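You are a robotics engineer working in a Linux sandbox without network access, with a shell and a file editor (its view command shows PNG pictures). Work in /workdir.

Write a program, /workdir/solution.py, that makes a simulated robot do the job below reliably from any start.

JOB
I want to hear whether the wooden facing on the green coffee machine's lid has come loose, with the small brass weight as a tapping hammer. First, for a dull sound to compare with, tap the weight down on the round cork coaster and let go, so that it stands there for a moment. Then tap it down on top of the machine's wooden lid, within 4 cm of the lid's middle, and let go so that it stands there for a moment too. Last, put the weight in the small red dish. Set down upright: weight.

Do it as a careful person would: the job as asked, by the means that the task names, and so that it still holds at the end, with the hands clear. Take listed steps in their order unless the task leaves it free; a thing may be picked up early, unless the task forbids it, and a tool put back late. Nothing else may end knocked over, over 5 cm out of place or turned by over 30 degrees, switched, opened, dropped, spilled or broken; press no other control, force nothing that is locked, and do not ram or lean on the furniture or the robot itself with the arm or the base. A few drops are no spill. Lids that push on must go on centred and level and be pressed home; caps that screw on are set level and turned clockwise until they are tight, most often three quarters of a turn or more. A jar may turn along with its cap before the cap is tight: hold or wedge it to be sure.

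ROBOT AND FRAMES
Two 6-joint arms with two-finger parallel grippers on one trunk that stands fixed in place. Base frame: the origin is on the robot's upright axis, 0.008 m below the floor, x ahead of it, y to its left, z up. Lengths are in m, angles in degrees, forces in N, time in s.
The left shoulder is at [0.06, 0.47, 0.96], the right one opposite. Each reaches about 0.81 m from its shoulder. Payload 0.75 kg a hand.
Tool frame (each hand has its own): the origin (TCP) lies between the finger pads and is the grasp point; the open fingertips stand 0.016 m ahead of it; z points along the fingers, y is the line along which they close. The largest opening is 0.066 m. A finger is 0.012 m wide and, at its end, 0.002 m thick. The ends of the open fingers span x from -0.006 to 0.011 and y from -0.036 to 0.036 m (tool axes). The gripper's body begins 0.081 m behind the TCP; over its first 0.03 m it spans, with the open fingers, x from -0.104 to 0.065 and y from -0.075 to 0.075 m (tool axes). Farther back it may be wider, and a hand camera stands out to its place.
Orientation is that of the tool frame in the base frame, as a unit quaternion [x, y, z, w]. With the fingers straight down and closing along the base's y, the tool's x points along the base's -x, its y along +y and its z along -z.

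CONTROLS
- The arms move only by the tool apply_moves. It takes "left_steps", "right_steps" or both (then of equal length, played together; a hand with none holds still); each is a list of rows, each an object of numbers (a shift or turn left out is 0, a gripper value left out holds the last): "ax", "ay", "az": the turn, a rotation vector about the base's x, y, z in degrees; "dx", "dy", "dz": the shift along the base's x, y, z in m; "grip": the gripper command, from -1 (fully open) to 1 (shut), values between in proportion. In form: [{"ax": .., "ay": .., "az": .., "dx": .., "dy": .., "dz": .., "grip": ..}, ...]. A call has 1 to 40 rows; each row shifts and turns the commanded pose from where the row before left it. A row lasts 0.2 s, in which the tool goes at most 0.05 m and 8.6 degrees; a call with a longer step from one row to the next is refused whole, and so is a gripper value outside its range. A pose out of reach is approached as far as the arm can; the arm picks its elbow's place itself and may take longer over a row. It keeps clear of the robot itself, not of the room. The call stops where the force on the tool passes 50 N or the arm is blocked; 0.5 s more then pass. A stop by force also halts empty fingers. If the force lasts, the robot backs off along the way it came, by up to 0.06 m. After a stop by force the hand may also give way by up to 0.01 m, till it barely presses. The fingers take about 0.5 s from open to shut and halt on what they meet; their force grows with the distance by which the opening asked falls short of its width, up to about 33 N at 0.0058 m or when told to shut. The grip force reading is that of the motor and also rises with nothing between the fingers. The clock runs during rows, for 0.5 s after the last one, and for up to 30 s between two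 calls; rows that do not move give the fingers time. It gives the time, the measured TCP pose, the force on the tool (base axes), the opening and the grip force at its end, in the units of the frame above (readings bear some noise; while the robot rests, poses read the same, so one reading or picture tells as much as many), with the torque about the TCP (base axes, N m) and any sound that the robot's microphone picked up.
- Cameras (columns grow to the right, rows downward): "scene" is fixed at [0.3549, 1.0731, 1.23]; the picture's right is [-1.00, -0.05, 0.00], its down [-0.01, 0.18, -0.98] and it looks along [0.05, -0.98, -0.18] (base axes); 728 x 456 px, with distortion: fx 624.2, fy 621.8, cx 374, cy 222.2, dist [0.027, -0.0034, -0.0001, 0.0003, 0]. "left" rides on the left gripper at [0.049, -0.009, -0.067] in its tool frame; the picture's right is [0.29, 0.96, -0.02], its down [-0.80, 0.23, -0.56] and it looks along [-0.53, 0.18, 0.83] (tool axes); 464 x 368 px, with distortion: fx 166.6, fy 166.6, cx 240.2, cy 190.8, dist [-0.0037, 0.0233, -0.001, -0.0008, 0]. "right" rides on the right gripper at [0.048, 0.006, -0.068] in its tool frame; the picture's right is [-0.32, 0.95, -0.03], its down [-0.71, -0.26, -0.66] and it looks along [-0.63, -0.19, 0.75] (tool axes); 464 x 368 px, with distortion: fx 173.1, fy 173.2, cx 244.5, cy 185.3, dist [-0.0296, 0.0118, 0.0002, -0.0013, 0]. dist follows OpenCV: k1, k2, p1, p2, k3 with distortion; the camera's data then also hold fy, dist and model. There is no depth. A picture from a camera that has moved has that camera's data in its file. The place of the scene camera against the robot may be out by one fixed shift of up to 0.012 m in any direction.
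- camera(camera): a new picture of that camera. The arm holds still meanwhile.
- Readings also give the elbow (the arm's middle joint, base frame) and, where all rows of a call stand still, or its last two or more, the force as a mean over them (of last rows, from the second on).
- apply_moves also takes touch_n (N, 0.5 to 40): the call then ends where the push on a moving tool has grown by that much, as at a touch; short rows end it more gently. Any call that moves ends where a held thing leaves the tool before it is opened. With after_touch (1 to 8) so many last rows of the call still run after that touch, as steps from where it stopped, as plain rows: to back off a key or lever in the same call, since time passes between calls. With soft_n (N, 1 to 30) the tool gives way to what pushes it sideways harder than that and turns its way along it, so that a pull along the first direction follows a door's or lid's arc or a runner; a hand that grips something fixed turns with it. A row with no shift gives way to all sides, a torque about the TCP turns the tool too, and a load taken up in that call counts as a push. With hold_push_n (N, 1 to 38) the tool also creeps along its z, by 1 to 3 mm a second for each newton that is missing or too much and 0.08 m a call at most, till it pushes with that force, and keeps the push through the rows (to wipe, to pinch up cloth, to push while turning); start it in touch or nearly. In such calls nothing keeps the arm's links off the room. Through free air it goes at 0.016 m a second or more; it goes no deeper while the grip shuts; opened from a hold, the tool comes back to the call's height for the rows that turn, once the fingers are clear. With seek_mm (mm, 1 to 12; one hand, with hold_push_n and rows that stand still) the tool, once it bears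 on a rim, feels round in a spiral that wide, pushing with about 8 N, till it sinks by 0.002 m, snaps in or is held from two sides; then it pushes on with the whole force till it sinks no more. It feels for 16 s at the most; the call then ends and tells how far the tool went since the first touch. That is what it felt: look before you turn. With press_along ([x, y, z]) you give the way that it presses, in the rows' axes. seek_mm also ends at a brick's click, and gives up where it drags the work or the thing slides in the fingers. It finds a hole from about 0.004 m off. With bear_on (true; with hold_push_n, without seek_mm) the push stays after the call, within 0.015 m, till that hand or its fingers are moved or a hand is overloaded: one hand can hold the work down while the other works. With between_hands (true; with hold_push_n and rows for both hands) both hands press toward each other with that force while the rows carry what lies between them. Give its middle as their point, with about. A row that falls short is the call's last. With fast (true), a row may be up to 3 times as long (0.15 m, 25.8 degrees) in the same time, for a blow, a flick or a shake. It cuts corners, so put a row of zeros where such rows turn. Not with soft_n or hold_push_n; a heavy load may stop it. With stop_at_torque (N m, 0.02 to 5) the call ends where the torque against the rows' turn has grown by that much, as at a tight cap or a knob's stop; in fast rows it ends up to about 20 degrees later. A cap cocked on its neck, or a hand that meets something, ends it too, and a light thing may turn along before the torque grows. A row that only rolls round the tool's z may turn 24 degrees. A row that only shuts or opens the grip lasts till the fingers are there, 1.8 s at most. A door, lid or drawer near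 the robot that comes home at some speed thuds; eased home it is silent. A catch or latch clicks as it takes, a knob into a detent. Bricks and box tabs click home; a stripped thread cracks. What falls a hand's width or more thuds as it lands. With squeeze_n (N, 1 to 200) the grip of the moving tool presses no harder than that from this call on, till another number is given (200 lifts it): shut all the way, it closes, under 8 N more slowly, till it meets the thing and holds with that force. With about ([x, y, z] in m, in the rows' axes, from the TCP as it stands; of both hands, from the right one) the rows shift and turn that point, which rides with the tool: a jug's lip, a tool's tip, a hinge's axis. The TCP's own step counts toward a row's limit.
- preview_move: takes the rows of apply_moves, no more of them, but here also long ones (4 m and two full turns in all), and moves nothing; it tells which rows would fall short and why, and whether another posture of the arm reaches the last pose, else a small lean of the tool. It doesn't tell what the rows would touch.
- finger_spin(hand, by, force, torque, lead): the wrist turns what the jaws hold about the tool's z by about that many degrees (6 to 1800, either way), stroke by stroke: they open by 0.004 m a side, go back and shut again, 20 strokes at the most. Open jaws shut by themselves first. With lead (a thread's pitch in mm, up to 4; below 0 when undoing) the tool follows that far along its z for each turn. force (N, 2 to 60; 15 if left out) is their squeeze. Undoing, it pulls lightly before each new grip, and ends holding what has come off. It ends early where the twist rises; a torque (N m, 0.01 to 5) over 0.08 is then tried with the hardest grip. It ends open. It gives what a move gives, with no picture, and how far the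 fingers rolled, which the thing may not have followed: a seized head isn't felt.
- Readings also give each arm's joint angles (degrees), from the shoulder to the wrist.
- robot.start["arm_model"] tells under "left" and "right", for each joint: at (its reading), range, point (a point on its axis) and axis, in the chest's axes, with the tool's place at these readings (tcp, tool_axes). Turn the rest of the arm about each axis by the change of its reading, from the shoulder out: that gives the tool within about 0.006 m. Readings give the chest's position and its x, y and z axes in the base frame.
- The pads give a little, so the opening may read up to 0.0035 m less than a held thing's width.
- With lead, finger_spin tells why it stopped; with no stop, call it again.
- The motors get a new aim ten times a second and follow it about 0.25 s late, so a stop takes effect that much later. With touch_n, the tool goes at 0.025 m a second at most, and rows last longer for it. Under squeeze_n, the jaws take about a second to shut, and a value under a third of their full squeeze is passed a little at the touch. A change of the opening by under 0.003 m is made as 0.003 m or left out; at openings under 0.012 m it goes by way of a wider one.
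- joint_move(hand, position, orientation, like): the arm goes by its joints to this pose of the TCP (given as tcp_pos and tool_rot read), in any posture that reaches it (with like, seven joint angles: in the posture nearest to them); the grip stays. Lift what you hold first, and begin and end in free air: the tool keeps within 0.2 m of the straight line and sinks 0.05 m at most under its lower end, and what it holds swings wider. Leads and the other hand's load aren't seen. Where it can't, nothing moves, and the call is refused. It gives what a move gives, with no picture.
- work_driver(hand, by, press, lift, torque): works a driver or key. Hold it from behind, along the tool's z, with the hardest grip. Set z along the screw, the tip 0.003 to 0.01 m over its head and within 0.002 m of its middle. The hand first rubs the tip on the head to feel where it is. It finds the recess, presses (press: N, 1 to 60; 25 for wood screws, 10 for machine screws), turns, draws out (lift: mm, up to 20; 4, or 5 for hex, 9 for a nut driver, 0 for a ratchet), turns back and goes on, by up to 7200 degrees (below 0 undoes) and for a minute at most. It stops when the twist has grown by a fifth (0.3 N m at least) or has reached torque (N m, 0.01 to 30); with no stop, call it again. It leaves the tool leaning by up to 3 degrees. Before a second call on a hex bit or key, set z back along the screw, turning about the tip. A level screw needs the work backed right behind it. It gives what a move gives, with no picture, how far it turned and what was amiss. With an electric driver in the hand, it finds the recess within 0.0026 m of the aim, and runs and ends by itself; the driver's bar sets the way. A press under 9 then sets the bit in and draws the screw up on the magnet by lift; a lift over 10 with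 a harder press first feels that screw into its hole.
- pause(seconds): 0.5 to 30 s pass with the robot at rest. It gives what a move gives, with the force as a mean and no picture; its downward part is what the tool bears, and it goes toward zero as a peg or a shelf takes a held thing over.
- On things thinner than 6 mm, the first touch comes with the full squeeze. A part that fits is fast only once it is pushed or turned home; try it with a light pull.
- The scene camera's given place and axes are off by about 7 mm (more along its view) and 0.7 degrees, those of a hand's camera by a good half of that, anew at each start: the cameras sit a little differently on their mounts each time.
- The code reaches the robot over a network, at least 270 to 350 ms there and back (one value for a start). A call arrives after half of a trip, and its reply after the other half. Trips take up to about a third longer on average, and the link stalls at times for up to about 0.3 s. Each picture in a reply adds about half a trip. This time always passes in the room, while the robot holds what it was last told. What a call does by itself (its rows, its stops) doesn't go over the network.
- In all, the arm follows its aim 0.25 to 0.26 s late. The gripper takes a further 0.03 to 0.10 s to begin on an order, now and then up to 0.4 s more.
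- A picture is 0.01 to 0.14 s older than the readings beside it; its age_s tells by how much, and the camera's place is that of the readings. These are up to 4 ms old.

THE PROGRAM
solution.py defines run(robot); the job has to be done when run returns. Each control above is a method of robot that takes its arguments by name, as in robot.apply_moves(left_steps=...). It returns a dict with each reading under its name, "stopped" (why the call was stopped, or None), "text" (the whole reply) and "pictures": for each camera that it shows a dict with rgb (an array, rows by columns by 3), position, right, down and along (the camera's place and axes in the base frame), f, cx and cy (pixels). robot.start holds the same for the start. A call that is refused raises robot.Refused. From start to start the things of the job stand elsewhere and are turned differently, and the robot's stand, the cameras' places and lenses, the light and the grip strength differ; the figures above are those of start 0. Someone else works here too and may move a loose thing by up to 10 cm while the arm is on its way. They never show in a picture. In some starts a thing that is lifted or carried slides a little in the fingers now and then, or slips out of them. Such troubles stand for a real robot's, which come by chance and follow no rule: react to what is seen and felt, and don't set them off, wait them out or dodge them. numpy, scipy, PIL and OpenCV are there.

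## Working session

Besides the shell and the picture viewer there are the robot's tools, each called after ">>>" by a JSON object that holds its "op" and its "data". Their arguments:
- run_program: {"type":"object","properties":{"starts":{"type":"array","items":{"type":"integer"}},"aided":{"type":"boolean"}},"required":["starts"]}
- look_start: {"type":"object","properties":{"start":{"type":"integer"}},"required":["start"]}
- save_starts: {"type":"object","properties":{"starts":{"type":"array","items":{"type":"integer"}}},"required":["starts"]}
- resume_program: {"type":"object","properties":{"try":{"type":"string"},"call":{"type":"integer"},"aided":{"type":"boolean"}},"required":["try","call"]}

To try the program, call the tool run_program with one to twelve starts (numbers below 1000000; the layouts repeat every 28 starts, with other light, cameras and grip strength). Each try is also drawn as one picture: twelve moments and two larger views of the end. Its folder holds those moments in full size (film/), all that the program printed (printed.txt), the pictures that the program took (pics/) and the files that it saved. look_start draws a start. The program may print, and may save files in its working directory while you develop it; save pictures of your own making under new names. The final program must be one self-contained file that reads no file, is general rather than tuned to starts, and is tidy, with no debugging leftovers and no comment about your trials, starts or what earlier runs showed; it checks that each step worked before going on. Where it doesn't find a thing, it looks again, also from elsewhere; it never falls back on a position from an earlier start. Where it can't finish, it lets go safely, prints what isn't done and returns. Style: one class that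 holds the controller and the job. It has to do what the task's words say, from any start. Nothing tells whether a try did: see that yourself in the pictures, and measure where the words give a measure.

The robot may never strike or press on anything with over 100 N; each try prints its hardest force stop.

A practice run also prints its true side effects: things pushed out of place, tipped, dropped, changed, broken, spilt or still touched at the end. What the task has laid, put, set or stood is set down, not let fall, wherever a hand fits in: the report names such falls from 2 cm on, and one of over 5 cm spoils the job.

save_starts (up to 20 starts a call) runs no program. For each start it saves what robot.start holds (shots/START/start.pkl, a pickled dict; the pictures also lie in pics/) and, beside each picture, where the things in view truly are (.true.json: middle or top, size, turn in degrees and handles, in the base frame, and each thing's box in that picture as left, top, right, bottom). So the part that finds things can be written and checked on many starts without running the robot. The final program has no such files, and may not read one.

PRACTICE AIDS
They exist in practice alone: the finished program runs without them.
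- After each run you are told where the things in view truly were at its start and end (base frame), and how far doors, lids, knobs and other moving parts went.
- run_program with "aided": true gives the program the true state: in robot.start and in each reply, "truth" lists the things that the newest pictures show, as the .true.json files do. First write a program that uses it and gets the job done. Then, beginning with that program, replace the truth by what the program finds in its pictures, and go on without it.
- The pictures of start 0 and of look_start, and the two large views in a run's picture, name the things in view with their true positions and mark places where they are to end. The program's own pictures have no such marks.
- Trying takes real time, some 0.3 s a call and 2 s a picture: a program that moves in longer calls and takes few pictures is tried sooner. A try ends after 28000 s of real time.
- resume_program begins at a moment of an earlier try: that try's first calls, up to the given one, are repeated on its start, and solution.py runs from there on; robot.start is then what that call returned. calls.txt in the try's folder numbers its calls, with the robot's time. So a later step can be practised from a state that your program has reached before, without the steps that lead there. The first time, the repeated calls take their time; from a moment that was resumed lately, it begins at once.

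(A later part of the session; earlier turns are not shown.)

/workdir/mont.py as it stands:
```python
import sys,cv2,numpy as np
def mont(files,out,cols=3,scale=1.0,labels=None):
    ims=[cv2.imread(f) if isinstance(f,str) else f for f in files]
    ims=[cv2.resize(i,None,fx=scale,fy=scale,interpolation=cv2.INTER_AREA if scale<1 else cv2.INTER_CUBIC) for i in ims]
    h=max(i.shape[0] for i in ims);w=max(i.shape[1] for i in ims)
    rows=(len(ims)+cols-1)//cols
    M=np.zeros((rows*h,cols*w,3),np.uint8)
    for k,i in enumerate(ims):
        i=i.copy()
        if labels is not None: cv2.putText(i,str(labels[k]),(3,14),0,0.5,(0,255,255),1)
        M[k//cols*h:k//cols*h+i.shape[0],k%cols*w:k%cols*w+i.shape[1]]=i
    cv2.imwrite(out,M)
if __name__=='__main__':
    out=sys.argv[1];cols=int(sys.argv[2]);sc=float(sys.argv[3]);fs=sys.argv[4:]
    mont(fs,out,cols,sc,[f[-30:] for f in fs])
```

```bash
cd /workdir && cat > tab.py <<'E'
import json,pickle,glob,os,numpy as np
np.set_printoptions(precision=2,suppress=True,linewidth=200)
def truth(s):
    T={}
    for c in ('scene','left','right'):
        for t in json.load(open(f'shots/{s}/pics/000_{c}.true.json'))['things']: T.setdefault(t['name'],t)
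    return T
if __name__=='__main__':
  names=set()
  for s in sorted(int(x) for x in os.listdir('shots')):
    T=truth(s); d=pickle.load(open(f'shots/{s}/start.pkl','rb')); names|=set(T)
    w,c,di,l,m=[T.get(k) for k in ('hundred gram weight','cork coaster','garlic dish','capsule lid','coffee machine')]
    print(s,'W',w and (w['centre'][:2],w['size'][1:],w['tilt'],w['foot_top_z'][0]),'C',c and (c['centre'][:2],c['size'][0]),'D',di and (di['centre'][:2],di['size'][0]),'L',l and l['centre'],m['yaw'],m['size'][2],'|',np.array(d['left_tcp_pos']),np.array(d['right_tcp_pos']),d['pictures']['scene']['position'])
  print(names)
E
python3 tab.py | tr -d ','; python3 mont.py tmp/a.png 4 0.65 shots/{18..39}/pics/000_scene.png
```

```text
0 W ([0.428 0.042] [0.023 0.031] 0 0.791) C ([0.319 -0.041] 0.079) D ([0.432 0.181] 0.077) L [0.547 -0.03 1.02] -97.0 0.227 | [0.3  0.19 1.18] [ 0.3  -0.47  1.16] [0.35 1.07 1.23]
1 W ([0.299 0.144] [0.022 0.031] 0 0.788) C ([0.28 -0.012] 0.079) D ([0.389 0.128] 0.077) L [0.504 -0.042 1.017] -96.0 0.226 | [0.29 0.2  1.18] [ 0.3  -0.47  1.16] [0.24 0.62 1.39]
2 W ([0.3 0.116] [0.023 0.031] 0 0.785) C ([0.288 -0.093] 0.08) D ([0.538 0.11] 0.078) L [0.554 -0.039 1.016] -97.0 0.229 | [0.26 0.13 1.18] [ 0.3  -0.47  1.16] [0.38 0.66 1.37]
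3 W ([0.353 0.023] [0.024 0.033] 0 0.818) C ([0.403 -0.143] 0.084) D ([0.439 0.121] 0.082) L None -96.0 0.239 | [0.3  0.47 1.16] [ 0.3  -0.47  1.16] [0.51 0.91 1.28]
4 W ([0.307 -0.006] [0.023 0.031] 0 0.789) C ([0.342 -0.11] 0.08) D ([0.525 0.214] 0.078) L [0.55 0.032 1.021] -94.0 0.229 | [0.27 0.12 1.18] [ 0.3  -0.47  1.16] [0.56 0.7  1.34]
5 W ([0.416 0.065] [0.023 0.031] 0 0.776) C ([0.405 -0.053] 0.079) D ([0.38 0.175] 0.078) L [0.575 -0.03 1.006] -102.0 0.227 | [0.3  0.19 1.16] [ 0.28 -0.09  1.16] [0.21 0.77 1.32]
6 W ([0.295 0.127] [0.023 0.032] 0 0.796) C ([0.297 -0.12] 0.081) D ([0.527 0.189] 0.079) L [0.537 -0.059 1.03] -104.0 0.231 | [0.26 0.14 1.19] [ 0.3  -0.47  1.16] [0.65 0.71 1.21]
7 W ([0.339 0.024] [0.023 0.031] 0 0.777) C ([0.338 -0.104] 0.079) D ([0.368 0.149] 0.078) L [0.534 0.015 1.007] -88.0 0.227 | [0.26 0.13 1.17] [ 0.28 -0.09  1.17] [0.16 0.75 1.23]
8 W ([0.349 0.028] [0.023 0.031] 0 0.788) C ([0.257 0.049] 0.08) D ([0.395 0.16] 0.078) L [0.509 -0.046 1.019] -96.0 0.228 | [0.26 0.12 1.18] [ 0.3  -0.47  1.16] [0.32 0.68 1.32]
9 W ([0.366 0.013] [0.024 0.032] 0 0.821) C ([0.386 -0.179] 0.083) D ([0.519 0.161] 0.081) L None -101.0 0.237 | [0.3  0.47 1.16] [ 0.3  -0.47  1.16] [0.38 1.2  1.52]
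10 W ([0.326 0.122] [0.023 0.032] 0 0.8) C ([0.337 -0.059] 0.082) D ([0.557 0.1] 0.08) L [0.562 -0.064 1.037] -99.0 0.234 | [0.25 0.15 1.2 ] [ 0.3  -0.47  1.16] [0.51 1.04 1.28]
11 W ([0.295 0.094] [0.023 0.032] 0 0.795) C ([0.28 -0.026] 0.081) D ([0.522 0.146] 0.079) L [0.517 -0.053 1.029] -96.0 0.231 | [0.31 0.18 1.19] [ 0.3  -0.47  1.16] [0.33 0.67 1.28]
12 W ([0.331 0.149] [0.024 0.033] 0 0.829) C ([0.358 -0.069] 0.084) D ([0.599 0.176] 0.082) L None -101.0 0.24 | [0.3  0.47 1.16] [ 0.3  -0.47  1.16] [0.51 0.88 1.36]
13 W ([0.424 -0.007] [0.023 0.031] 0 0.789) C ([0.375 -0.216] 0.08) D ([0.351 0.118] 0.078) L [0.56 -0.112 1.02] -102.0 0.228 | [0.3  0.47 1.18] [ 0.29 -0.2   1.18] [-0.21 -0.41  1.37]
14 W ([0.289 0.077] [0.023 0.032] 0 0.8) C ([0.309 -0.091] 0.081) D ([0.55 0.184] 0.079) L [0.551 0.041 1.034] -93.0 0.231 | [0.26 0.13 1.19] [ 0.3  -0.47  1.16] [ 0.   -0.85  1.25]
15 W ([0.338 0.119] [0.024 0.033] 0 0.827) C ([0.394 -0.056] 0.083) D ([0.574 0.064] 0.081) L None -91.0 0.238 | [0.3  0.47 1.16] [ 0.3  -0.47  1.16] [0.61 0.92 1.34]
16 W ([0.337 0.016] [0.023 0.032] 0 0.801) C ([0.36 -0.106] 0.081) D ([0.407 0.184] 0.079) L None -84.0 0.232 | [0.3  0.47 1.16] [ 0.3  -0.47  1.16] [0.56 0.86 1.4 ]
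17 W ([0.29 0.103] [0.023 0.032] 0 0.804) C ([0.28 -0.128] 0.081) D ([0.556 0.077] 0.079) L [0.525 -0.069 1.039] -98.0 0.232 | [0.3  0.47 1.19] [ 0.26 -0.13  1.2 ] [0.61 0.94 1.41]
18 W ([0.408 0.202] [0.023 0.032] 0 0.812) C ([0.347 -0.016] 0.082) D ([0.542 0.21] 0.08) L [0.504 0.016 1.05] -94.0 0.235 | [0.29 0.21 1.21] [ 0.3  -0.47  1.16] [-0.29  0.4   1.21]
19 W ([0.335 0.026] [0.024 0.033] 0 0.825) C ([0.341 -0.232] 0.083) D ([0.469 0.095] 0.082) L None -95.0 0.239 | [0.3  0.47 1.16] [ 0.3  -0.47  1.16] [0.64 0.89 1.3 ]
20 W ([0.302 0.157] [0.024 0.033] 0 0.823) C ([0.346 0.038] 0.084) D ([0.543 0.168] 0.082) L None -103.0 0.239 | [0.3  0.47 1.16] [ 0.3  -0.47  1.16] [0.62 1.64 1.37]
21 W ([0.403 0.116] [0.023 0.032] 0 0.809) C ([0.333 -0.008] 0.082) D ([0.404 0.253] 0.081) L [0.592 0.027 1.047] -91.0 0.236 | [0.28 0.21 1.21] [ 0.3  -0.47  1.16] [0.51 0.77 1.35]
22 W ([0.445 -0.008] [0.023 0.031] 0 0.786) C ([0.327 -0.145] 0.08) D ([0.587 0.092] 0.078) L [0.567 -0.058 1.016] -104.0 0.228 | [0.27 0.1  1.18] [ 0.26 -0.14  1.18] [0.63 0.73 1.26]
23 W ([0.384 0.09] [0.023 0.032] 0 0.796) C ([0.394 -0.115] 0.081) D ([0.505 0.089] 0.079) L [0.587 -0.098 1.031] -103.0 0.232 | [0.26 0.12 1.19] [ 0.3  -0.47  1.16] [0.73 0.58 1.36]
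24 W ([0.379 -0.011] [0.023 0.031] 0 0.788) C ([0.361 -0.15] 0.079) D ([0.527 0.109] 0.077) L [0.488 -0.081 1.018] -86.0 0.227 | [0.3  0.47 1.17] [ 0.3  -0.19  1.18] [0.16 0.95 1.21]
25 W ([0.401 -0.007] [0.023 0.032] 0 0.798) C ([0.3 -0.029] 0.081) D ([0.451 0.101] 0.08) L None -100.0 0.233 | [0.3  0.47 1.16] [ 0.3  -0.47  1.16] [0.42 1.22 1.45]
26 W ([0.423 0.157] [0.024 0.033] 0 0.83) C ([0.315 -0.097] 0.084) D ([0.449 0.286] 0.082) L None -74.0 0.239 | [0.3  0.47 1.16] [ 0.3  -0.47  1.16] [0.28 1.25 1.39]
27 W ([0.339 0.122] [0.024 0.033] 0 0.829) C ([0.396 -0.052] 0.083) D ([0.578 0.158] 0.081) L None -93.0 0.238 | [0.3  0.47 1.16] [ 0.3  -0.47  1.16] [0.61 0.9  1.35]
28 W ([0.428 0.042] [0.023 0.031] 0 0.791) C ([0.319 -0.041] 0.079) D ([0.432 0.181] 0.077) L [0.547 -0.03 1.02] -97.0 0.227 | [0.3  0.19 1.18] [ 0.3  -0.47  1.16] [0.38 1.01 1.49]
29 W ([0.299 0.144] [0.022 0.031] 0 0.788) C ([0.28 -0.012] 0.079) D ([0.389 0.128] 0.077) L [0.504 -0.042 1.017] -96.0 0.226 | [0.29 0.21 1.18] [ 0.3  -0.47  1.16] [0.5  0.64 1.37]
30 W ([0.3 0.116] [0.023 0.031] 0 0.785) C ([0.288 -0.093] 0.08) D ([0.538 0.11] 0.078) L [0.554 -0.039 1.016] -97.0 0.229 | [0.26 0.13 1.18] [ 0.27 -0.1   1.17] [0.15 0.74 1.35]
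31 W ([0.353 0.023] [0.024 0.033] 0 0.818) C ([0.403 -0.143] 0.084) D ([0.439 0.121] 0.082) L None -96.0 0.239 | [0.3  0.47 1.16] [ 0.3  -0.47  1.16] [0.35 0.85 1.47]
32 W ([0.307 -0.006] [0.023 0.031] 0 0.789) C ([0.342 -0.11] 0.08) D ([0.525 0.214] 0.078) L [0.55 0.031 1.021] -94.0 0.229 | [0.26 0.12 1.18] [ 0.27 -0.12  1.18] [0.59 0.82 1.19]
33 W ([0.416 0.065] [0.023 0.031] 0 0.776) C ([0.405 -0.053] 0.079) D ([0.38 0.175] 0.078) L [0.575 -0.03 1.006] -102.0 0.227 | [0.27 0.12 1.16] [ 0.3  -0.47  1.16] [0.72 0.65 1.31]
34 W ([0.295 0.127] [0.023 0.032] 0 0.796) C ([0.297 -0.12] 0.081) D ([0.527 0.189] 0.079) L [0.537 -0.059 1.03] -104.0 0.231 | [0.26 0.14 1.19] [ 0.3  -0.47  1.16] [-0.07 -0.79  1.36]
35 W ([0.339 0.024] [0.023 0.031] 0 0.777) C ([0.338 -0.104] 0.079) D ([0.368 0.149] 0.078) L [0.534 0.015 1.007] -88.0 0.227 | [0.27 0.11 1.17] [ 0.27 -0.12  1.17] [0.55 0.78 1.21]
36 W ([0.349 0.028] [0.023 0.031] 0 0.788) C ([0.257 0.049] 0.08) D ([0.395 0.16] 0.078) L [0.509 -0.046 1.019] -96.0 0.228 | [0.29 0.2  1.18] [ 0.3  -0.47  1.16] [0.43 1.   1.44]
37 W ([0.366 0.013] [0.024 0.032] 0 0.821) C ([0.386 -0.179] 0.083) D ([0.519 0.161] 0.081) L None -101.0 0.237 | [0.3  0.47 1.16] [ 0.3  -0.47  1.16] [0.48 0.86 1.45]
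38 W ([0.326 0.122] [0.023 0.032] 0 0.8) C ([0.337 -0.059] 0.082) D ([0.557 0.1] 0.08) L [0.562 -0.064 1.037] -99.0 0.234 | [0.25 0.14 1.2 ] [ 0.3  -0.47  1.16] [0.67 0.65 1.27]
39 W ([0.295 0.094] [0.023 0.032] 0 0.795) C ([0.28 -0.026] 0.081) D ([0.522 0.146] 0.079) L [0.517 -0.053 1.029] -96.0 0.231 | [0.26 0.13 1.19] [ 0.3  -0.47  1.16] [-0.25  0.4   1.2 ]
{'pantry door handle' 'garlic dish' 'kettle lid' 'cork coaster' 'water tank lid' 'capsule lid' 'dishwasher programme dial' 'tap spout' 'dishwasher power button' 'dishwasher start button' 'pantry door latch bolt' 'hundred gram weight' 'coffee machine' 'coffee machine lungo button' 'coffee machine power button' 'kettle switch' 'glass kettle' 'sealed box of medium roast capsules' 'coffee machine espresso button'}
```

View /workdir/tmp/a.png

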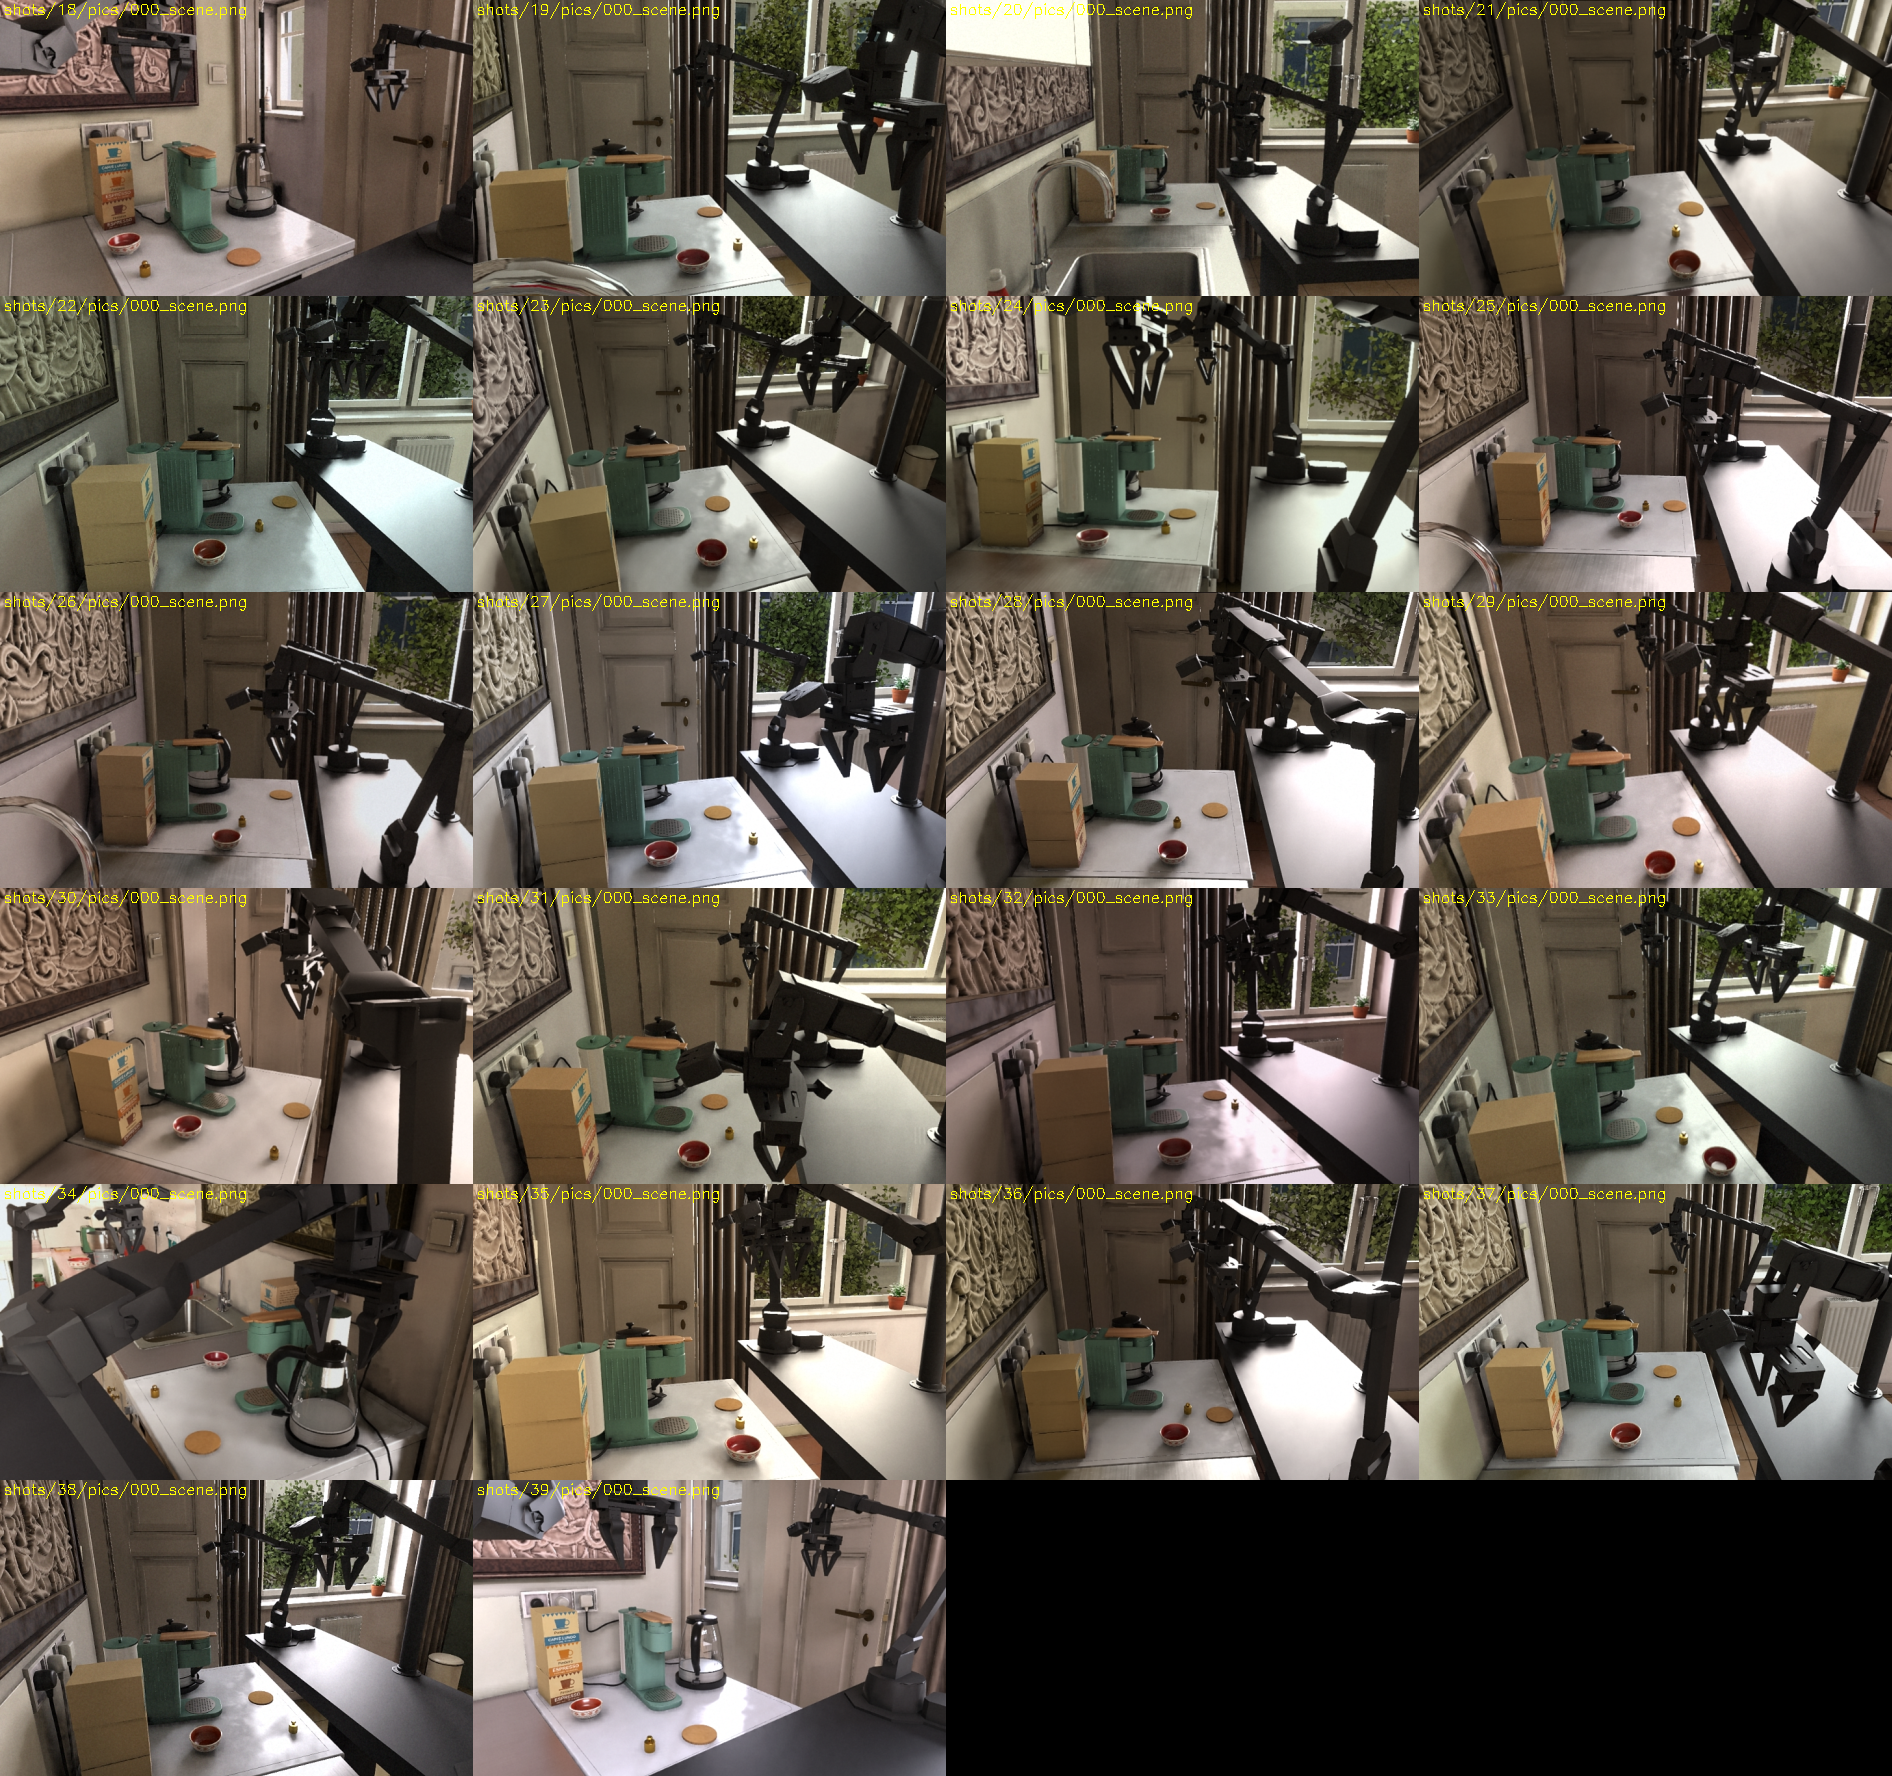

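```bash
cd /workdir && cat > camerr.py <<'E'
import json,pickle,os,numpy as np,cv2
from scipy.spatial.transform import Rotation as Ro
np.set_printoptions(precision=3,suppress=True,linewidth=200)
for s in range(0,40,2):
    d=pickle.load(open(f'shots/{s}/start.pkl','rb'))
    out=f'{s}'
    for c in ('scene','left'):
        p=d['pictures'][c]
        R=np.c_[p['right'],p['down'],p['along']];K=np.array([[p['f'],0,p['cx']],[0,p.get('fy',p['f']),p['cy']],[0,0,1]])
        A=[];B=[]
        for t in json.load(open(f'shots/{s}/pics/000_{c}.true.json'))['things']:
            if t['name'] in ('hundred gram weight','cork coaster','garlic dish'):
                b=t['box']
                if min(b[:2])<=0: continue
                u=cv2.undistortPoints(np.array([[[(b[0]+b[2])/2,(b[1]+b[3])/2]]],float),K,np.array(p['dist'])).ravel()
                r=R@np.r_[u,1];A.append(r/np.linalg.norm(r));v=np.array(t['centre'])-p['position'];B.append(v/np.linalg.norm(v))
        if len(A)>=3:
            r,e=Ro.align_vectors(B,A); out+=f' {c} {np.degrees(r.as_rotvec()).round(1)} {np.degrees(e):.2f} f={p["f"]} {p["model"]} {p["rgb"].shape[:2]}'
    p=d['pictures']['left'];Rt=Ro.from_quat(d['left_tool_rot']).as_matrix()
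    print(out,Rt.T@(p['position']-d['left_tcp_pos']),Rt.T@p['along'])
E
python3 camerr.py
python3 - <<'E'
import cv2,json,sys
sys.path.insert(0,'/workdir')
from mont import mont
ims=[]
for s in (1,2,3,7,12,18,39,35):
    im=cv2.imread(f'/workdir/shots/{s}/pics/000_scene.png')
    for t in json.load(open(f'/workdir/shots/{s}/pics/000_scene.true.json'))['things']:
        if t['name']=='hundred gram weight':
            b=t['box'];ims.append(cv2.getRectSubPix(im,(40,40),((b[0]+b[2])/2,(b[1]+b[3])/2)))
mont(ims,'/workdir/tmp/a.png',4,6)
E
```

```text
0 scene [-0.8  0.7  0. ] 0.08 f=624.2 radial (456, 728) left [3.4 2.2 2.9] 0.37 f=166.6 radial (368, 464) [ 0.049 -0.008 -0.067] [-0.527  0.176  0.831]
2 scene [-0.2  0.7  0.9] 0.28 f=459.3 radial (456, 728) left [-1.7  3.7 -1.7] 0.35 f=157.7 radial (368, 464) [ 0.055 -0.011 -0.072] [-0.613  0.101  0.784]
4 scene [-0.1 -0.6  0.2] 0.35 f=417.2 radial (456, 728) left [ 0.5  3.9 -0.2] 0.35 f=151.8 radial (368, 464) [ 0.053 -0.019 -0.069] [-0.552  0.118  0.825]
6 scene [1.1 1.1 0.1] 0.36 f=429.0 radial (456, 728) left [ 0.2 -2.1 -1.3] 0.06 f=148.5 radial (368, 464) [ 0.043 -0.015 -0.064] [-0.537  0.178  0.825]
8 scene [0.6 0.5 1.3] 0.36 f=413.4 radial (456, 728) left [-1.  -1.4  0.7] 0.42 f=165.2 radial (368, 464) [ 0.054 -0.014 -0.073] [-0.607  0.097  0.789]
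10 scene [-0.9  1.4  0.5] 0.11 f=630.4 radial (456, 728) left [-0.5  2.2 -0.3] 0.47 f=180.6 radial (368, 464) [ 0.048 -0.018 -0.072] [-0.593  0.108  0.798]Traceback (most recent call last):
  File "/workdir/camerr.py", line 13, in <module>
    b=t['box']
      ~^^^^^^^
KeyError: 'box'
```

View /workdir/tmp/a.png

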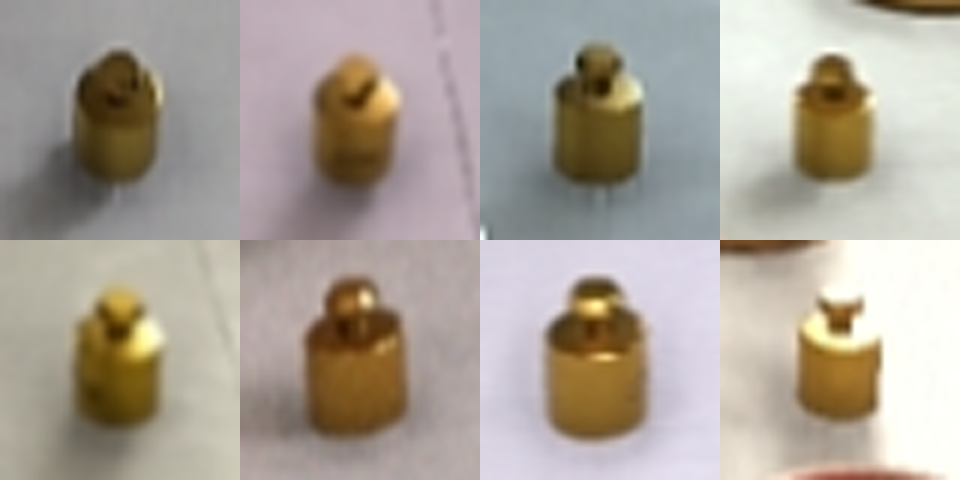

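```bash
cd /workdir && cat > solution.py <<'E'
import numpy as np, pickle
from scipy.spatial.transform import Rotation as Ro
np.set_printoptions(precision=4,suppress=True,linewidth=200)
LOG=[]
def rot(yaw,pitch):
    return Ro.from_euler('z',yaw,degrees=True)*Ro.from_euler('y',180-pitch,degrees=True)
def run(robot):
    st={'r':robot.start}
    T={t['name']:t for t in robot.start['truth']}
    h='left'
    cmd={'p':np.array(robot.start[h+'_tcp_pos']),'R':Ro.from_quat(robot.start[h+'_tool_rot'])}
    def note(tag,r):
        st['r']=r; LOG.append((tag,r))
        w=[t for t in r.get('truth',[]) if t['name']=='hundred gram weight']
        print(tag,r.get('time_s'),r['stopped'],list(r.get('pictures',{})),'cmd',cmd['p'],'pos',r.get(h+'_tcp_pos'),'F',r.get(h+'_wrist_force'),'w',r.get(h+'_width'),r.get(h+'_gripper_force'),w and (w[0]['centre'],w[0]['tilt']))
        return r
    def go(p,R=None,grip=None,step=0.04,**kw):
        R=R or cmd['R'];d=np.array(p)-cmd['p'];a=(R*cmd['R'].inv()).as_rotvec(degrees=True)
        n=int(max(1,np.ceil(np.linalg.norm(d)/step),np.ceil(np.linalg.norm(a)/8)))
        row=dict(zip(('dx','dy','dz','ax','ay','az'),map(float,np.r_[d,a]/n)))
        if grip is not None: row['grip']=grip
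        cmd['p']=np.array(p,float);cmd['R']=R
        return note('go',robot.apply_moves(**{h+'_steps':[row]*n},**kw))
    w=np.array(T['hundred gram weight']['centre'])
    yaw=np.degrees(np.arctan2(w[1]-.47,w[0]-.06))
    r=go(w+[-.05,0.05,.25],rot(yaw,0));print(r['text']);print(r.keys())
    r=note('cam',robot.camera(camera='left'));print(r['text']);print(r.keys())
    r=robot.preview_move(left_steps=[{'dx':0.1},{'dx':0.1,'dy':-0.1},{'dx':0.1}]);print(r)
    go(w+[-.03,.03,.12],rot(yaw,20))
    go(w+[0,0,.06])
    note('cam',robot.camera(camera='left'))
    r=note('pause',robot.pause(seconds=1));print(r['text'])
    for i in range(6): go(cmd['p']+[0,0,-.003])
    for i in range(4): go(cmd['p']+[0,0,.003])
    for i in range(4): go(cmd['p']+[.003,0,0])
    for i in range(4): go(cmd['p']+[-.003,0,0])
    go(cmd['p']+[-.06,0.04,0],grip=1)
    note('cam',robot.camera(camera='left'))
    r=go(cmd['p']+[0,0,-.07],step=.004,touch_n=4);print(r['text'])
    note('pause',robot.pause(seconds=1))
    go(cmd['p']+[0,0,0])
    go(cmd['p']+[0,0,.02])
    note('cam',robot.camera(camera='left'))
    pickle.dump(LOG,open('log.pkl','wb'))
E
```

```text
(no output)
```

>>> {"op": "run_program", "data": {"starts": [0], "aided": true}}

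```text
start 0: the program ran to its end; ended at 35 s after 32 calls; force stops 0; side effects: none; picture: runs/003_start0/film.png
truly, at the start (base frame, m): hundred gram weight middle [0.428, 0.042, 0.806], turned 12.0 degrees; cork coaster middle [0.319, -0.041, 0.794], turned 158.0 degrees; coffee machine middle [0.611, -0.037, 0.904], turned -97.0 degrees; garlic dish middle [0.432, 0.181, 0.807], turned 147.0 degrees; pantry door latch bolt middle [0.293, -0.782, 0.983], slid to -0.0 (shut 0.0, open 0.012); capsule lid middle [0.547, -0.03, 1.02], turned to -0.0 degrees (shut 0.0, open 85.0); pantry door handle middle [0.36, -0.815, 0.983], turned to -0.0 degrees (shut 0.0, open 38.0); kettle lid middle [0.57, -0.208, 0.997], turned to -0.0 degrees (shut 0.0, open 82.0); coffee machine power button middle [0.654, -0.014, 1.02], slid to -0.0 (shut 0.0, open 0.003)
truly, at the end (base frame, m): hundred gram weight middle [0.428, 0.042, 0.806], turned 12.0 degrees; cork coaster middle [0.319, -0.041, 0.794], turned 158.0 degrees; coffee machine middle [0.611, -0.037, 0.904], turned -97.0 degrees; garlic dish middle [0.432, 0.181, 0.807], turned 147.0 degrees; dishwasher programme dial middle [0.228, 0.173, 0.736], turned to 0.0 degrees (shut 0.0, open 120.0); kettle switch middle [0.504, -0.136, 0.826], turned to 0.0 degrees (shut 0.0, open 14.0); capsule lid middle [0.547, -0.03, 1.02], turned to -0.0 degrees (shut 0.0, open 85.0); coffee machine power button middle [0.654, -0.014, 1.02], slid to -0.0 (shut 0.0, open 0.003); glass kettle middle [0.55, -0.186, 0.904], turned 133.0 degrees; pantry door latch bolt middle [0.293, -0.782, 0.983], slid to -0.0 (shut 0.0, open 0.012); coffee machine espresso button middle [0.65, -0.042, 1.02], slid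 to -0.0 (shut 0.0, open 0.003); sealed box of dark roast capsules middle [0.719, 0.179, 0.832], turned -88.0 degrees; sealed box of mild roast capsules middle [0.719, 0.177, 0.914], turned -88.0 degrees; coffee machine lungo button middle [0.647, -0.07, 1.02], slid to -0.0 (shut 0.0, open 0.003); kettle base middle [0.572, -0.21, 0.801], turned 133.0 degrees; coffee machine water tank middle [0.717, -0.05, 0.908], turned -89.0 degrees
truly, parts that move: pantry door latch bolt slides from 0 (shut) to 12 (open) mm: -0 at the start, -0 to -0 on the way, -0 at the end; capsule lid turns from 0 (shut) to 85 (open) degrees: -0 at the start, -0 to -0 on the way, -0 at the end; pantry door handle turns from 0 (shut) to 38 (open) degrees: -0 at the start, -0 to -0 on the way, -0 at the end; kettle lid turns from 0 (shut) to 82 (open) degrees: -0 at the start, -0 to -0 on the way, -0 at the end; coffee machine power button slides from 0 (shut) to 3 (open) mm: -0 at the start, -0 to -0 on the way, -0 at the end; coffee machine espresso button slides from 0 (shut) to 3 (open) mm: -0 at the start, -0 to -0 on the way, -0 at the end; coffee machine lungo button slides from 0 (shut) to 3 (open) mm: -0 at the start, -0 to -0 on the way, -0 at the end; kettle switch turns from 0 (shut) to 14 (open) degrees: 0 at the start, 0 to 0 on the way, 0 at the end
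4.2, 13.8, 0.2] w 0.0661 0.1 ([0.428, 0.042, 0.806], 0)
go 23.4 None [] cmd [0.437 0.042 0.86 ] pos [0.4346, 0.047, 0.8585] F [1.3, 0.0, 3.9] w 0.0661 0.2 ([0.428, 0.042, 0.806], 0)
go 24.4 None [] cmd [0.434 0.042 0.86 ] pos [0.4319, 0.0466, 0.8562] F [6.2, -5.5, 3.9] w 0.0661 0.1 ([0.428, 0.042, 0.806], 0)
go 25.4 None [] cmd [0.431 0.042 0.86 ] pos [0.4278, 0.0472, 0.8518] F [8.2, -8.7, 1.0] w 0.0661 0.0 ([0.428, 0.042, 0.806], 0)
go 26.4 None [] cmd [0.428 0.042 0.86 ] pos [0.4249, 0.0468, 0.8498] F [8.9, -9.4, 0.2] w 0.0661 0.0 ([0.428, 0.042, 0.806], 0)
go 27.7 None [] cmd [0.368 0.082 0.86 ] pos [0.3644, 0.0868, 0.8454] F [10.8, -12.9, -4.8] w 0.0 26.0 ([0.428, 0.042, 0.806], 0)
cam None None ['left'] cmd [0.368 0.082 0.86 ] pos None F None w None None ([0.428, 0.042, 0.806], 0)
go 30.2 stopped in row 6 (left hand): the force on the tool changed by as much as was asked; the commanded pose now lies on the row's line, as far along as the tool got [] cmd [0.368 0.082 0.79 ] pos [0.3642, 0.0867, 0.8426] F [-1.5, 1.2, -1.9] w 0.0 26.2 ([0.428, 0.042, 0.806], 0)
time_s: 30.2
left_tcp_pos: [0.3642, 0.0867, 0.8426]
left_tool_rot: [0.41, 0.896, -0.077, 0.151]
left_wrist_force: [-1.5, 1.2, -1.9]
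left_torque: [-0.27, -0.18, 0.01]
left_width: 0.0
left_gripper_force: 26.2
left_joint angles: [51.6, 24.8, 0.0, 101.2, -0.2, 34.5, 2.5]
left_elbow: [0.1723, 0.3288, 1.2071]
right_tcp_pos: [0.3001, -0.4701, 1.1574]
right_tool_rot: [-0.002, 1.0, -0.001, -0.004]
right_wrist_force: [-0.9, 0.1, -1.7]
right_torque: [0.04, -0.3, 0.01]
right_width: 0.0661
right_gripper_force: 0.1
right_joint angles: [0.1, -19.2, 0.0, 90.9, -0.1, 108.9, -0.2]
right_elbow: [0.017, -0.4702, 1.2629]
left joints allow a turn about the tool's z of: [170.0, -170.0]
chest position: [0.0001, 0.0, 0.9601]
chest axes: [[1.0, 0.0, 0.0], [0.0, 1.0, 0.0], [0.0, 0.0, 1.0]]
stopped in row 6 (left hand): the force on the tool changed by as much as was asked; the commanded pose now lies on the row's line, as far along as the tool got
pause 32.0 None [] cmd [0.368 0.082 0.79 ] pos [0.3642, 0.0868, 0.8426] F [2.8, -3.9, 0.1] w 0.0 25.8 ([0.428, 0.042, 0.806], 0)
go 33.0 None [] cmd [0.368 0.082 0.79 ] pos [0.3642, 0.0868, 0.8426] F [2.2, -3.5, -0.6] w 0.0 26.0 ([0.428, 0.042, 0.806], 0)
go 34.0 None [] cmd [0.368 0.082 0.81 ] pos [0.3604, 0.0909, 0.8483] F [-0.2, 0.5, -9.5] w 0.0 26.6 ([0.428, 0.042, 0.806], 0)
cam None None ['left'] cmd [0.368 0.082 0.81 ] pos None F None w None None ([0.428, 0.042, 0.806], 0)
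```

```bash
cd /workdir && ls runs/003_start0 runs/003_start0/pics; grep -v '^right_\|^chest' runs/003_start0/printed.txt | cut -c1-700 | head -62; python3 mont.py tmp/a.png 2 2 runs/003_start0/pics/0*[1-9]_left.png
```

```text
runs/003_start0:
calls.txt
film
film.png
log.pkl
pics
printed.txt
solution.py

runs/003_start0/pics:
000_left.json
000_left.png
000_right.json
000_right.png
000_scene.json
000_scene.png
002_left.json
002_left.png
007_left.json
007_left.png
032_left.json
032_left.png
038_left.json
038_left.png
go 2.1 None [] cmd [0.378 0.092 1.056] pos [0.3755, 0.0976, 1.0573] F [-14.8, 17.3, -9.1] w 0.0661 0.1 ([0.428, 0.042, 0.806], 0)
time_s: 2.1
left_tcp_pos: [0.3755, 0.0976, 1.0573]
left_tool_rot: [0.413, 0.911, -0.001, -0.007]
left_wrist_force: [-14.8, 17.3, -9.1]
left_torque: [0.34, 0.14, 0.08]
left_width: 0.0661
left_gripper_force: 0.1
left_joint angles: [49.6, 29.0, 0.0, 48.8, 0.4, 103.0, 0.8]
left_elbow: [0.188, 0.3201, 1.194]
left joints allow a turn about the tool's z of: [170.0, -170.0]
dict_keys(['stopped', 'text', 'time_s', 'left_tcp_pos', 'left_tool_rot', 'left_wrist_force', 'left_torque', 'left_width', 'left_gripper_force', 'left_joint angles', 'left_elbow', 'right_tcp_pos', 'right_tool_rot', 'right_wrist_force', 'right_torque', 'right_width', 'right_gripper_force', 'right_joint angles', 'right_elbow', "left joints allow a turn about the tool's z of", 'chest position', 'chest axes', 'truth', 'pictures'])
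cam None None ['left'] cmd [0.378 0.092 1.056] pos None F None w None None ([0.428, 0.042, 0.806], 0)
taken
dict_keys(['stopped', 'text', 'taken', 'truth', 'pictures'])
{'stopped': None, 'text': 'left hand would fall short: row 1, 2, 3 (row 1: the arm is stretched; short by 0.047 m and 0.0 degrees; no clear posture reaches the last pose from here)', 'left hand would fall short': 'row 1, 2, 3 (row 1: the arm is stretched; short by 0.047 m and 0.0 degrees; no clear posture reaches the last pose from here)', 'truth': [{'name': 'hundred gram weight', 'centre': [0.428, 0.042, 0.806], 'size': [0.023, 0.023, 0.031], 'yaw': 12.0, 'tilt': 0, 'foot_top_z': [0.791, 0.822]}, {'name': 'cork coaster', 'centre': [0.319, -0.041, 0.794], 'size': [0.079, 0.079, 0.006], 'yaw': 158.0, 'tilt': 0, 'foot_top_z': [0.791, 0.796]}, {'name': 'coffee machine', 'centre': [0.611, -0.037
go 4.5 None [] cmd [0.398 0.072 0.926] pos [0.3942, 0.0752, 0.9107] F [12.7, -15.2, -2.4] w 0.0661 0.0 ([0.428, 0.042, 0.806], 0)
go 5.7 None [] cmd [0.428 0.042 0.866] pos [0.4198, 0.0493, 0.8677] F [-12.0, 11.9, 1.3] w 0.0661 0.0 ([0.428, 0.042, 0.806], 0)
cam None None ['left'] cmd [0.428 0.042 0.866] pos None F None w None None ([0.428, 0.042, 0.806], 0)
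pause 7.9 None [] cmd [0.428 0.042 0.866] pos [0.4204, 0.0486, 0.8666] F [-12.1, 13.0, 3.0] w 0.0661 0.0 ([0.428, 0.042, 0.806], 0)
time_s: 7.9
left_tcp_pos: [0.4204, 0.0486, 0.8666]
left_tool_rot: [0.412, 0.896, -0.074, 0.15]
left_wrist_force: [-12.1, 13.0, 3.0]
left_mean force: [-11.93, 13.27, 1.99]
left_torque: [0.34, 0.2, -0.01]
left_width: 0.0661
left_gripper_force: 0.0
left_joint angles: [49.3, 33.4, 0.0, 80.6, 0.8, 46.8, -0.6]
left_elbow: [0.1999, 0.307, 1.178]
go 8.9 None [] cmd [0.428 0.042 0.863] pos [0.4214, 0.0475, 0.8646] F [-7.1, 7.6, 3.7] w 0.0661 0.0 ([0.428, 0.042, 0.806], 0)
go 10.0 None [] cmd [0.428 0.042 0.86 ] pos [0.4216, 0.0467, 0.8617] F [-5.4, 5.8, 3.9] w 0.0661 0.0 ([0.428, 0.042, 0.806], 0)
go 11.0 None [] cmd [0.428 0.042 0.857] pos [0.4225, 0.0457, 0.858] F [-7.4, 6.5, 3.5] w 0.0661 0.1 ([0.428, 0.042, 0.806], 0)
go 12.1 None [] cmd [0.428 0.042 0.854] pos [0.4231, 0.0453, 0.8555] F [-4.2, 4.7, 4.2] w 0.0661 0.0 ([0.428, 0.042, 0.806], 0)
go 13.1 None [] cmd [0.428 0.042 0.851] pos [0.4237, 0.0447, 0.8536] F [-1.3, 0.6, 5.1] w 0.0661 0.0 ([0.428, 0.042, 0.806], 0)
go 14.1 None [] cmd [0.428 0.042 0.848] pos [0.4247, 0.0441, 0.8521] F [1.8, -3.0, 5.1] w 0.0661 0.2 ([0.428, 0.042, 0.806], 0)
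go 15.2 None [] cmd [0.428 0.042 0.851] pos [0.4249, 0.0446, 0.8521] F [-1.3, 0.7, 3.3] w 0.0661 0.0 ([0.428, 0.042, 0.806], 0)
go 16.2 None [] cmd [0.428 0.042 0.854] pos [0.424, 0.0457, 0.8515] F [0.9, -2.1, 1.6] w 0.0661 0.1 ([0.428, 0.042, 0.806], 0)
go 17.2 None [] cmd [0.428 0.042 0.857] pos [0.4229, 0.0466, 0.8511] F [-4.4, 4.6, -0.7] w 0.0661 0.1 ([0.428, 0.042, 0.806], 0)
go 18.2 None [] cmd [0.428 0.042 0.86 ] pos [0.4226, 0.0482, 0.8508] F [-7.9, 9.3, -2.7] w 0.0661 0.2 ([0.428, 0.042, 0.806], 0)
go 19.2 None [] cmd [0.431 0.042 0.86 ] pos [0.425, 0.0474, 0.8538] F [-10.6, 10.6, -1.0] w 0.0661 0.1 ([0.428, 0.042, 0.806], 0)
go 20.3 None [] cmd [0.434 0.042 0.86 ] pos [0.4285, 0.047, 0.8572] F [-13.3, 12.6, 0.7] w 0.0661 0.0 ([0.428, 0.042, 0.806], 0)
go 21.3 None [] cmd [0.437 0.042 0.86 ] pos [0.4309, 0.0471, 0.8591] F [-13.2, 13.9, 0.6] w 0.0661 0.0 ([0.428, 0.042, 0.806], 0)
go 22.3 None [] cmd [0.44  0.042 0.86 ] pos [0.4345, 0.0472, 0.8585] F [-14.2, 13.8, 0.2] w 0.0661 0.1 ([0.428, 0.042, 0.806], 0)
go 23.4 None [] cmd [0.437 0.042 0.86 ] pos [0.4346, 0.047, 0.8585] F [1.3, 0.0, 3.9] w 0.0661 0.2 ([0.428, 0.042, 0.806], 0)
go 24.4 None [] cmd [0.434 0.042 0.86 ] pos [0.4319, 0.0466, 0.8562] F [6.2, -5.5, 3.9] w 0.0661 0.1 ([0.428, 0.042, 0.806], 0)
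go 25.4 None [] cmd [0.431 0.042 0.86 ] pos [0.4278, 0.0472, 0.8518] F [8.2, -8.7, 1.0] w 0.0661 0.0 ([0.428, 0.042, 0.806], 0)
go 26.4 None [] cmd [0.428 0.042 0.86 ] pos [0.4249, 0.0468, 0.8498] F [8.9, -9.4, 0.2] w 0.0661 0.0 ([0.428, 0.042, 0.806], 0)
go 27.7 None [] cmd [0.368 0.082 0.86 ] pos [0.3644, 0.0868, 0.8454] F [10.8, -12.9, -4.8] w 0.0 26.0 ([0.428, 0.042, 0.806], 0)
cam None None ['left'] cmd [0.368 0.082 0.86 ] pos None F None w None None ([0.428, 0.042, 0.806], 0)
go 30.2 stopped in row 6 (left hand): the force on the tool changed by as much as was asked; the commanded pose now lies on the row's line, as far along as the tool got [] cmd [0.368 0.082 0.79 ] pos [0.3642, 0.0867, 0.8426] F [-1.5, 1.2, -1.9] w 0.0 26.2 ([0.428, 0.042, 0.806], 0)
time_s: 30.2
left_tcp_pos: [0.3642, 0.0867, 0.8426]
left_tool_rot: [0.41, 0.896, -0.077, 0.151]
left_wrist_force: [-1.5, 1.2, -1.9]
left_torque: [-0.27, -0.18, 0.01]
left_width: 0.0
left_gripper_force: 26.2
left_joint angles: [51.6, 24.8, 0.0, 101.2, -0.2, 34.5, 2.5]
left_elbow: [0.1723, 0.3288, 1.2071]
left joints allow a turn about the tool's z of: [170.0, -170.0]
stopped in row 6 (left hand): the force on the tool changed by as much as was asked; the commanded pose now lies on the row's line, as far along as the tool got
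```

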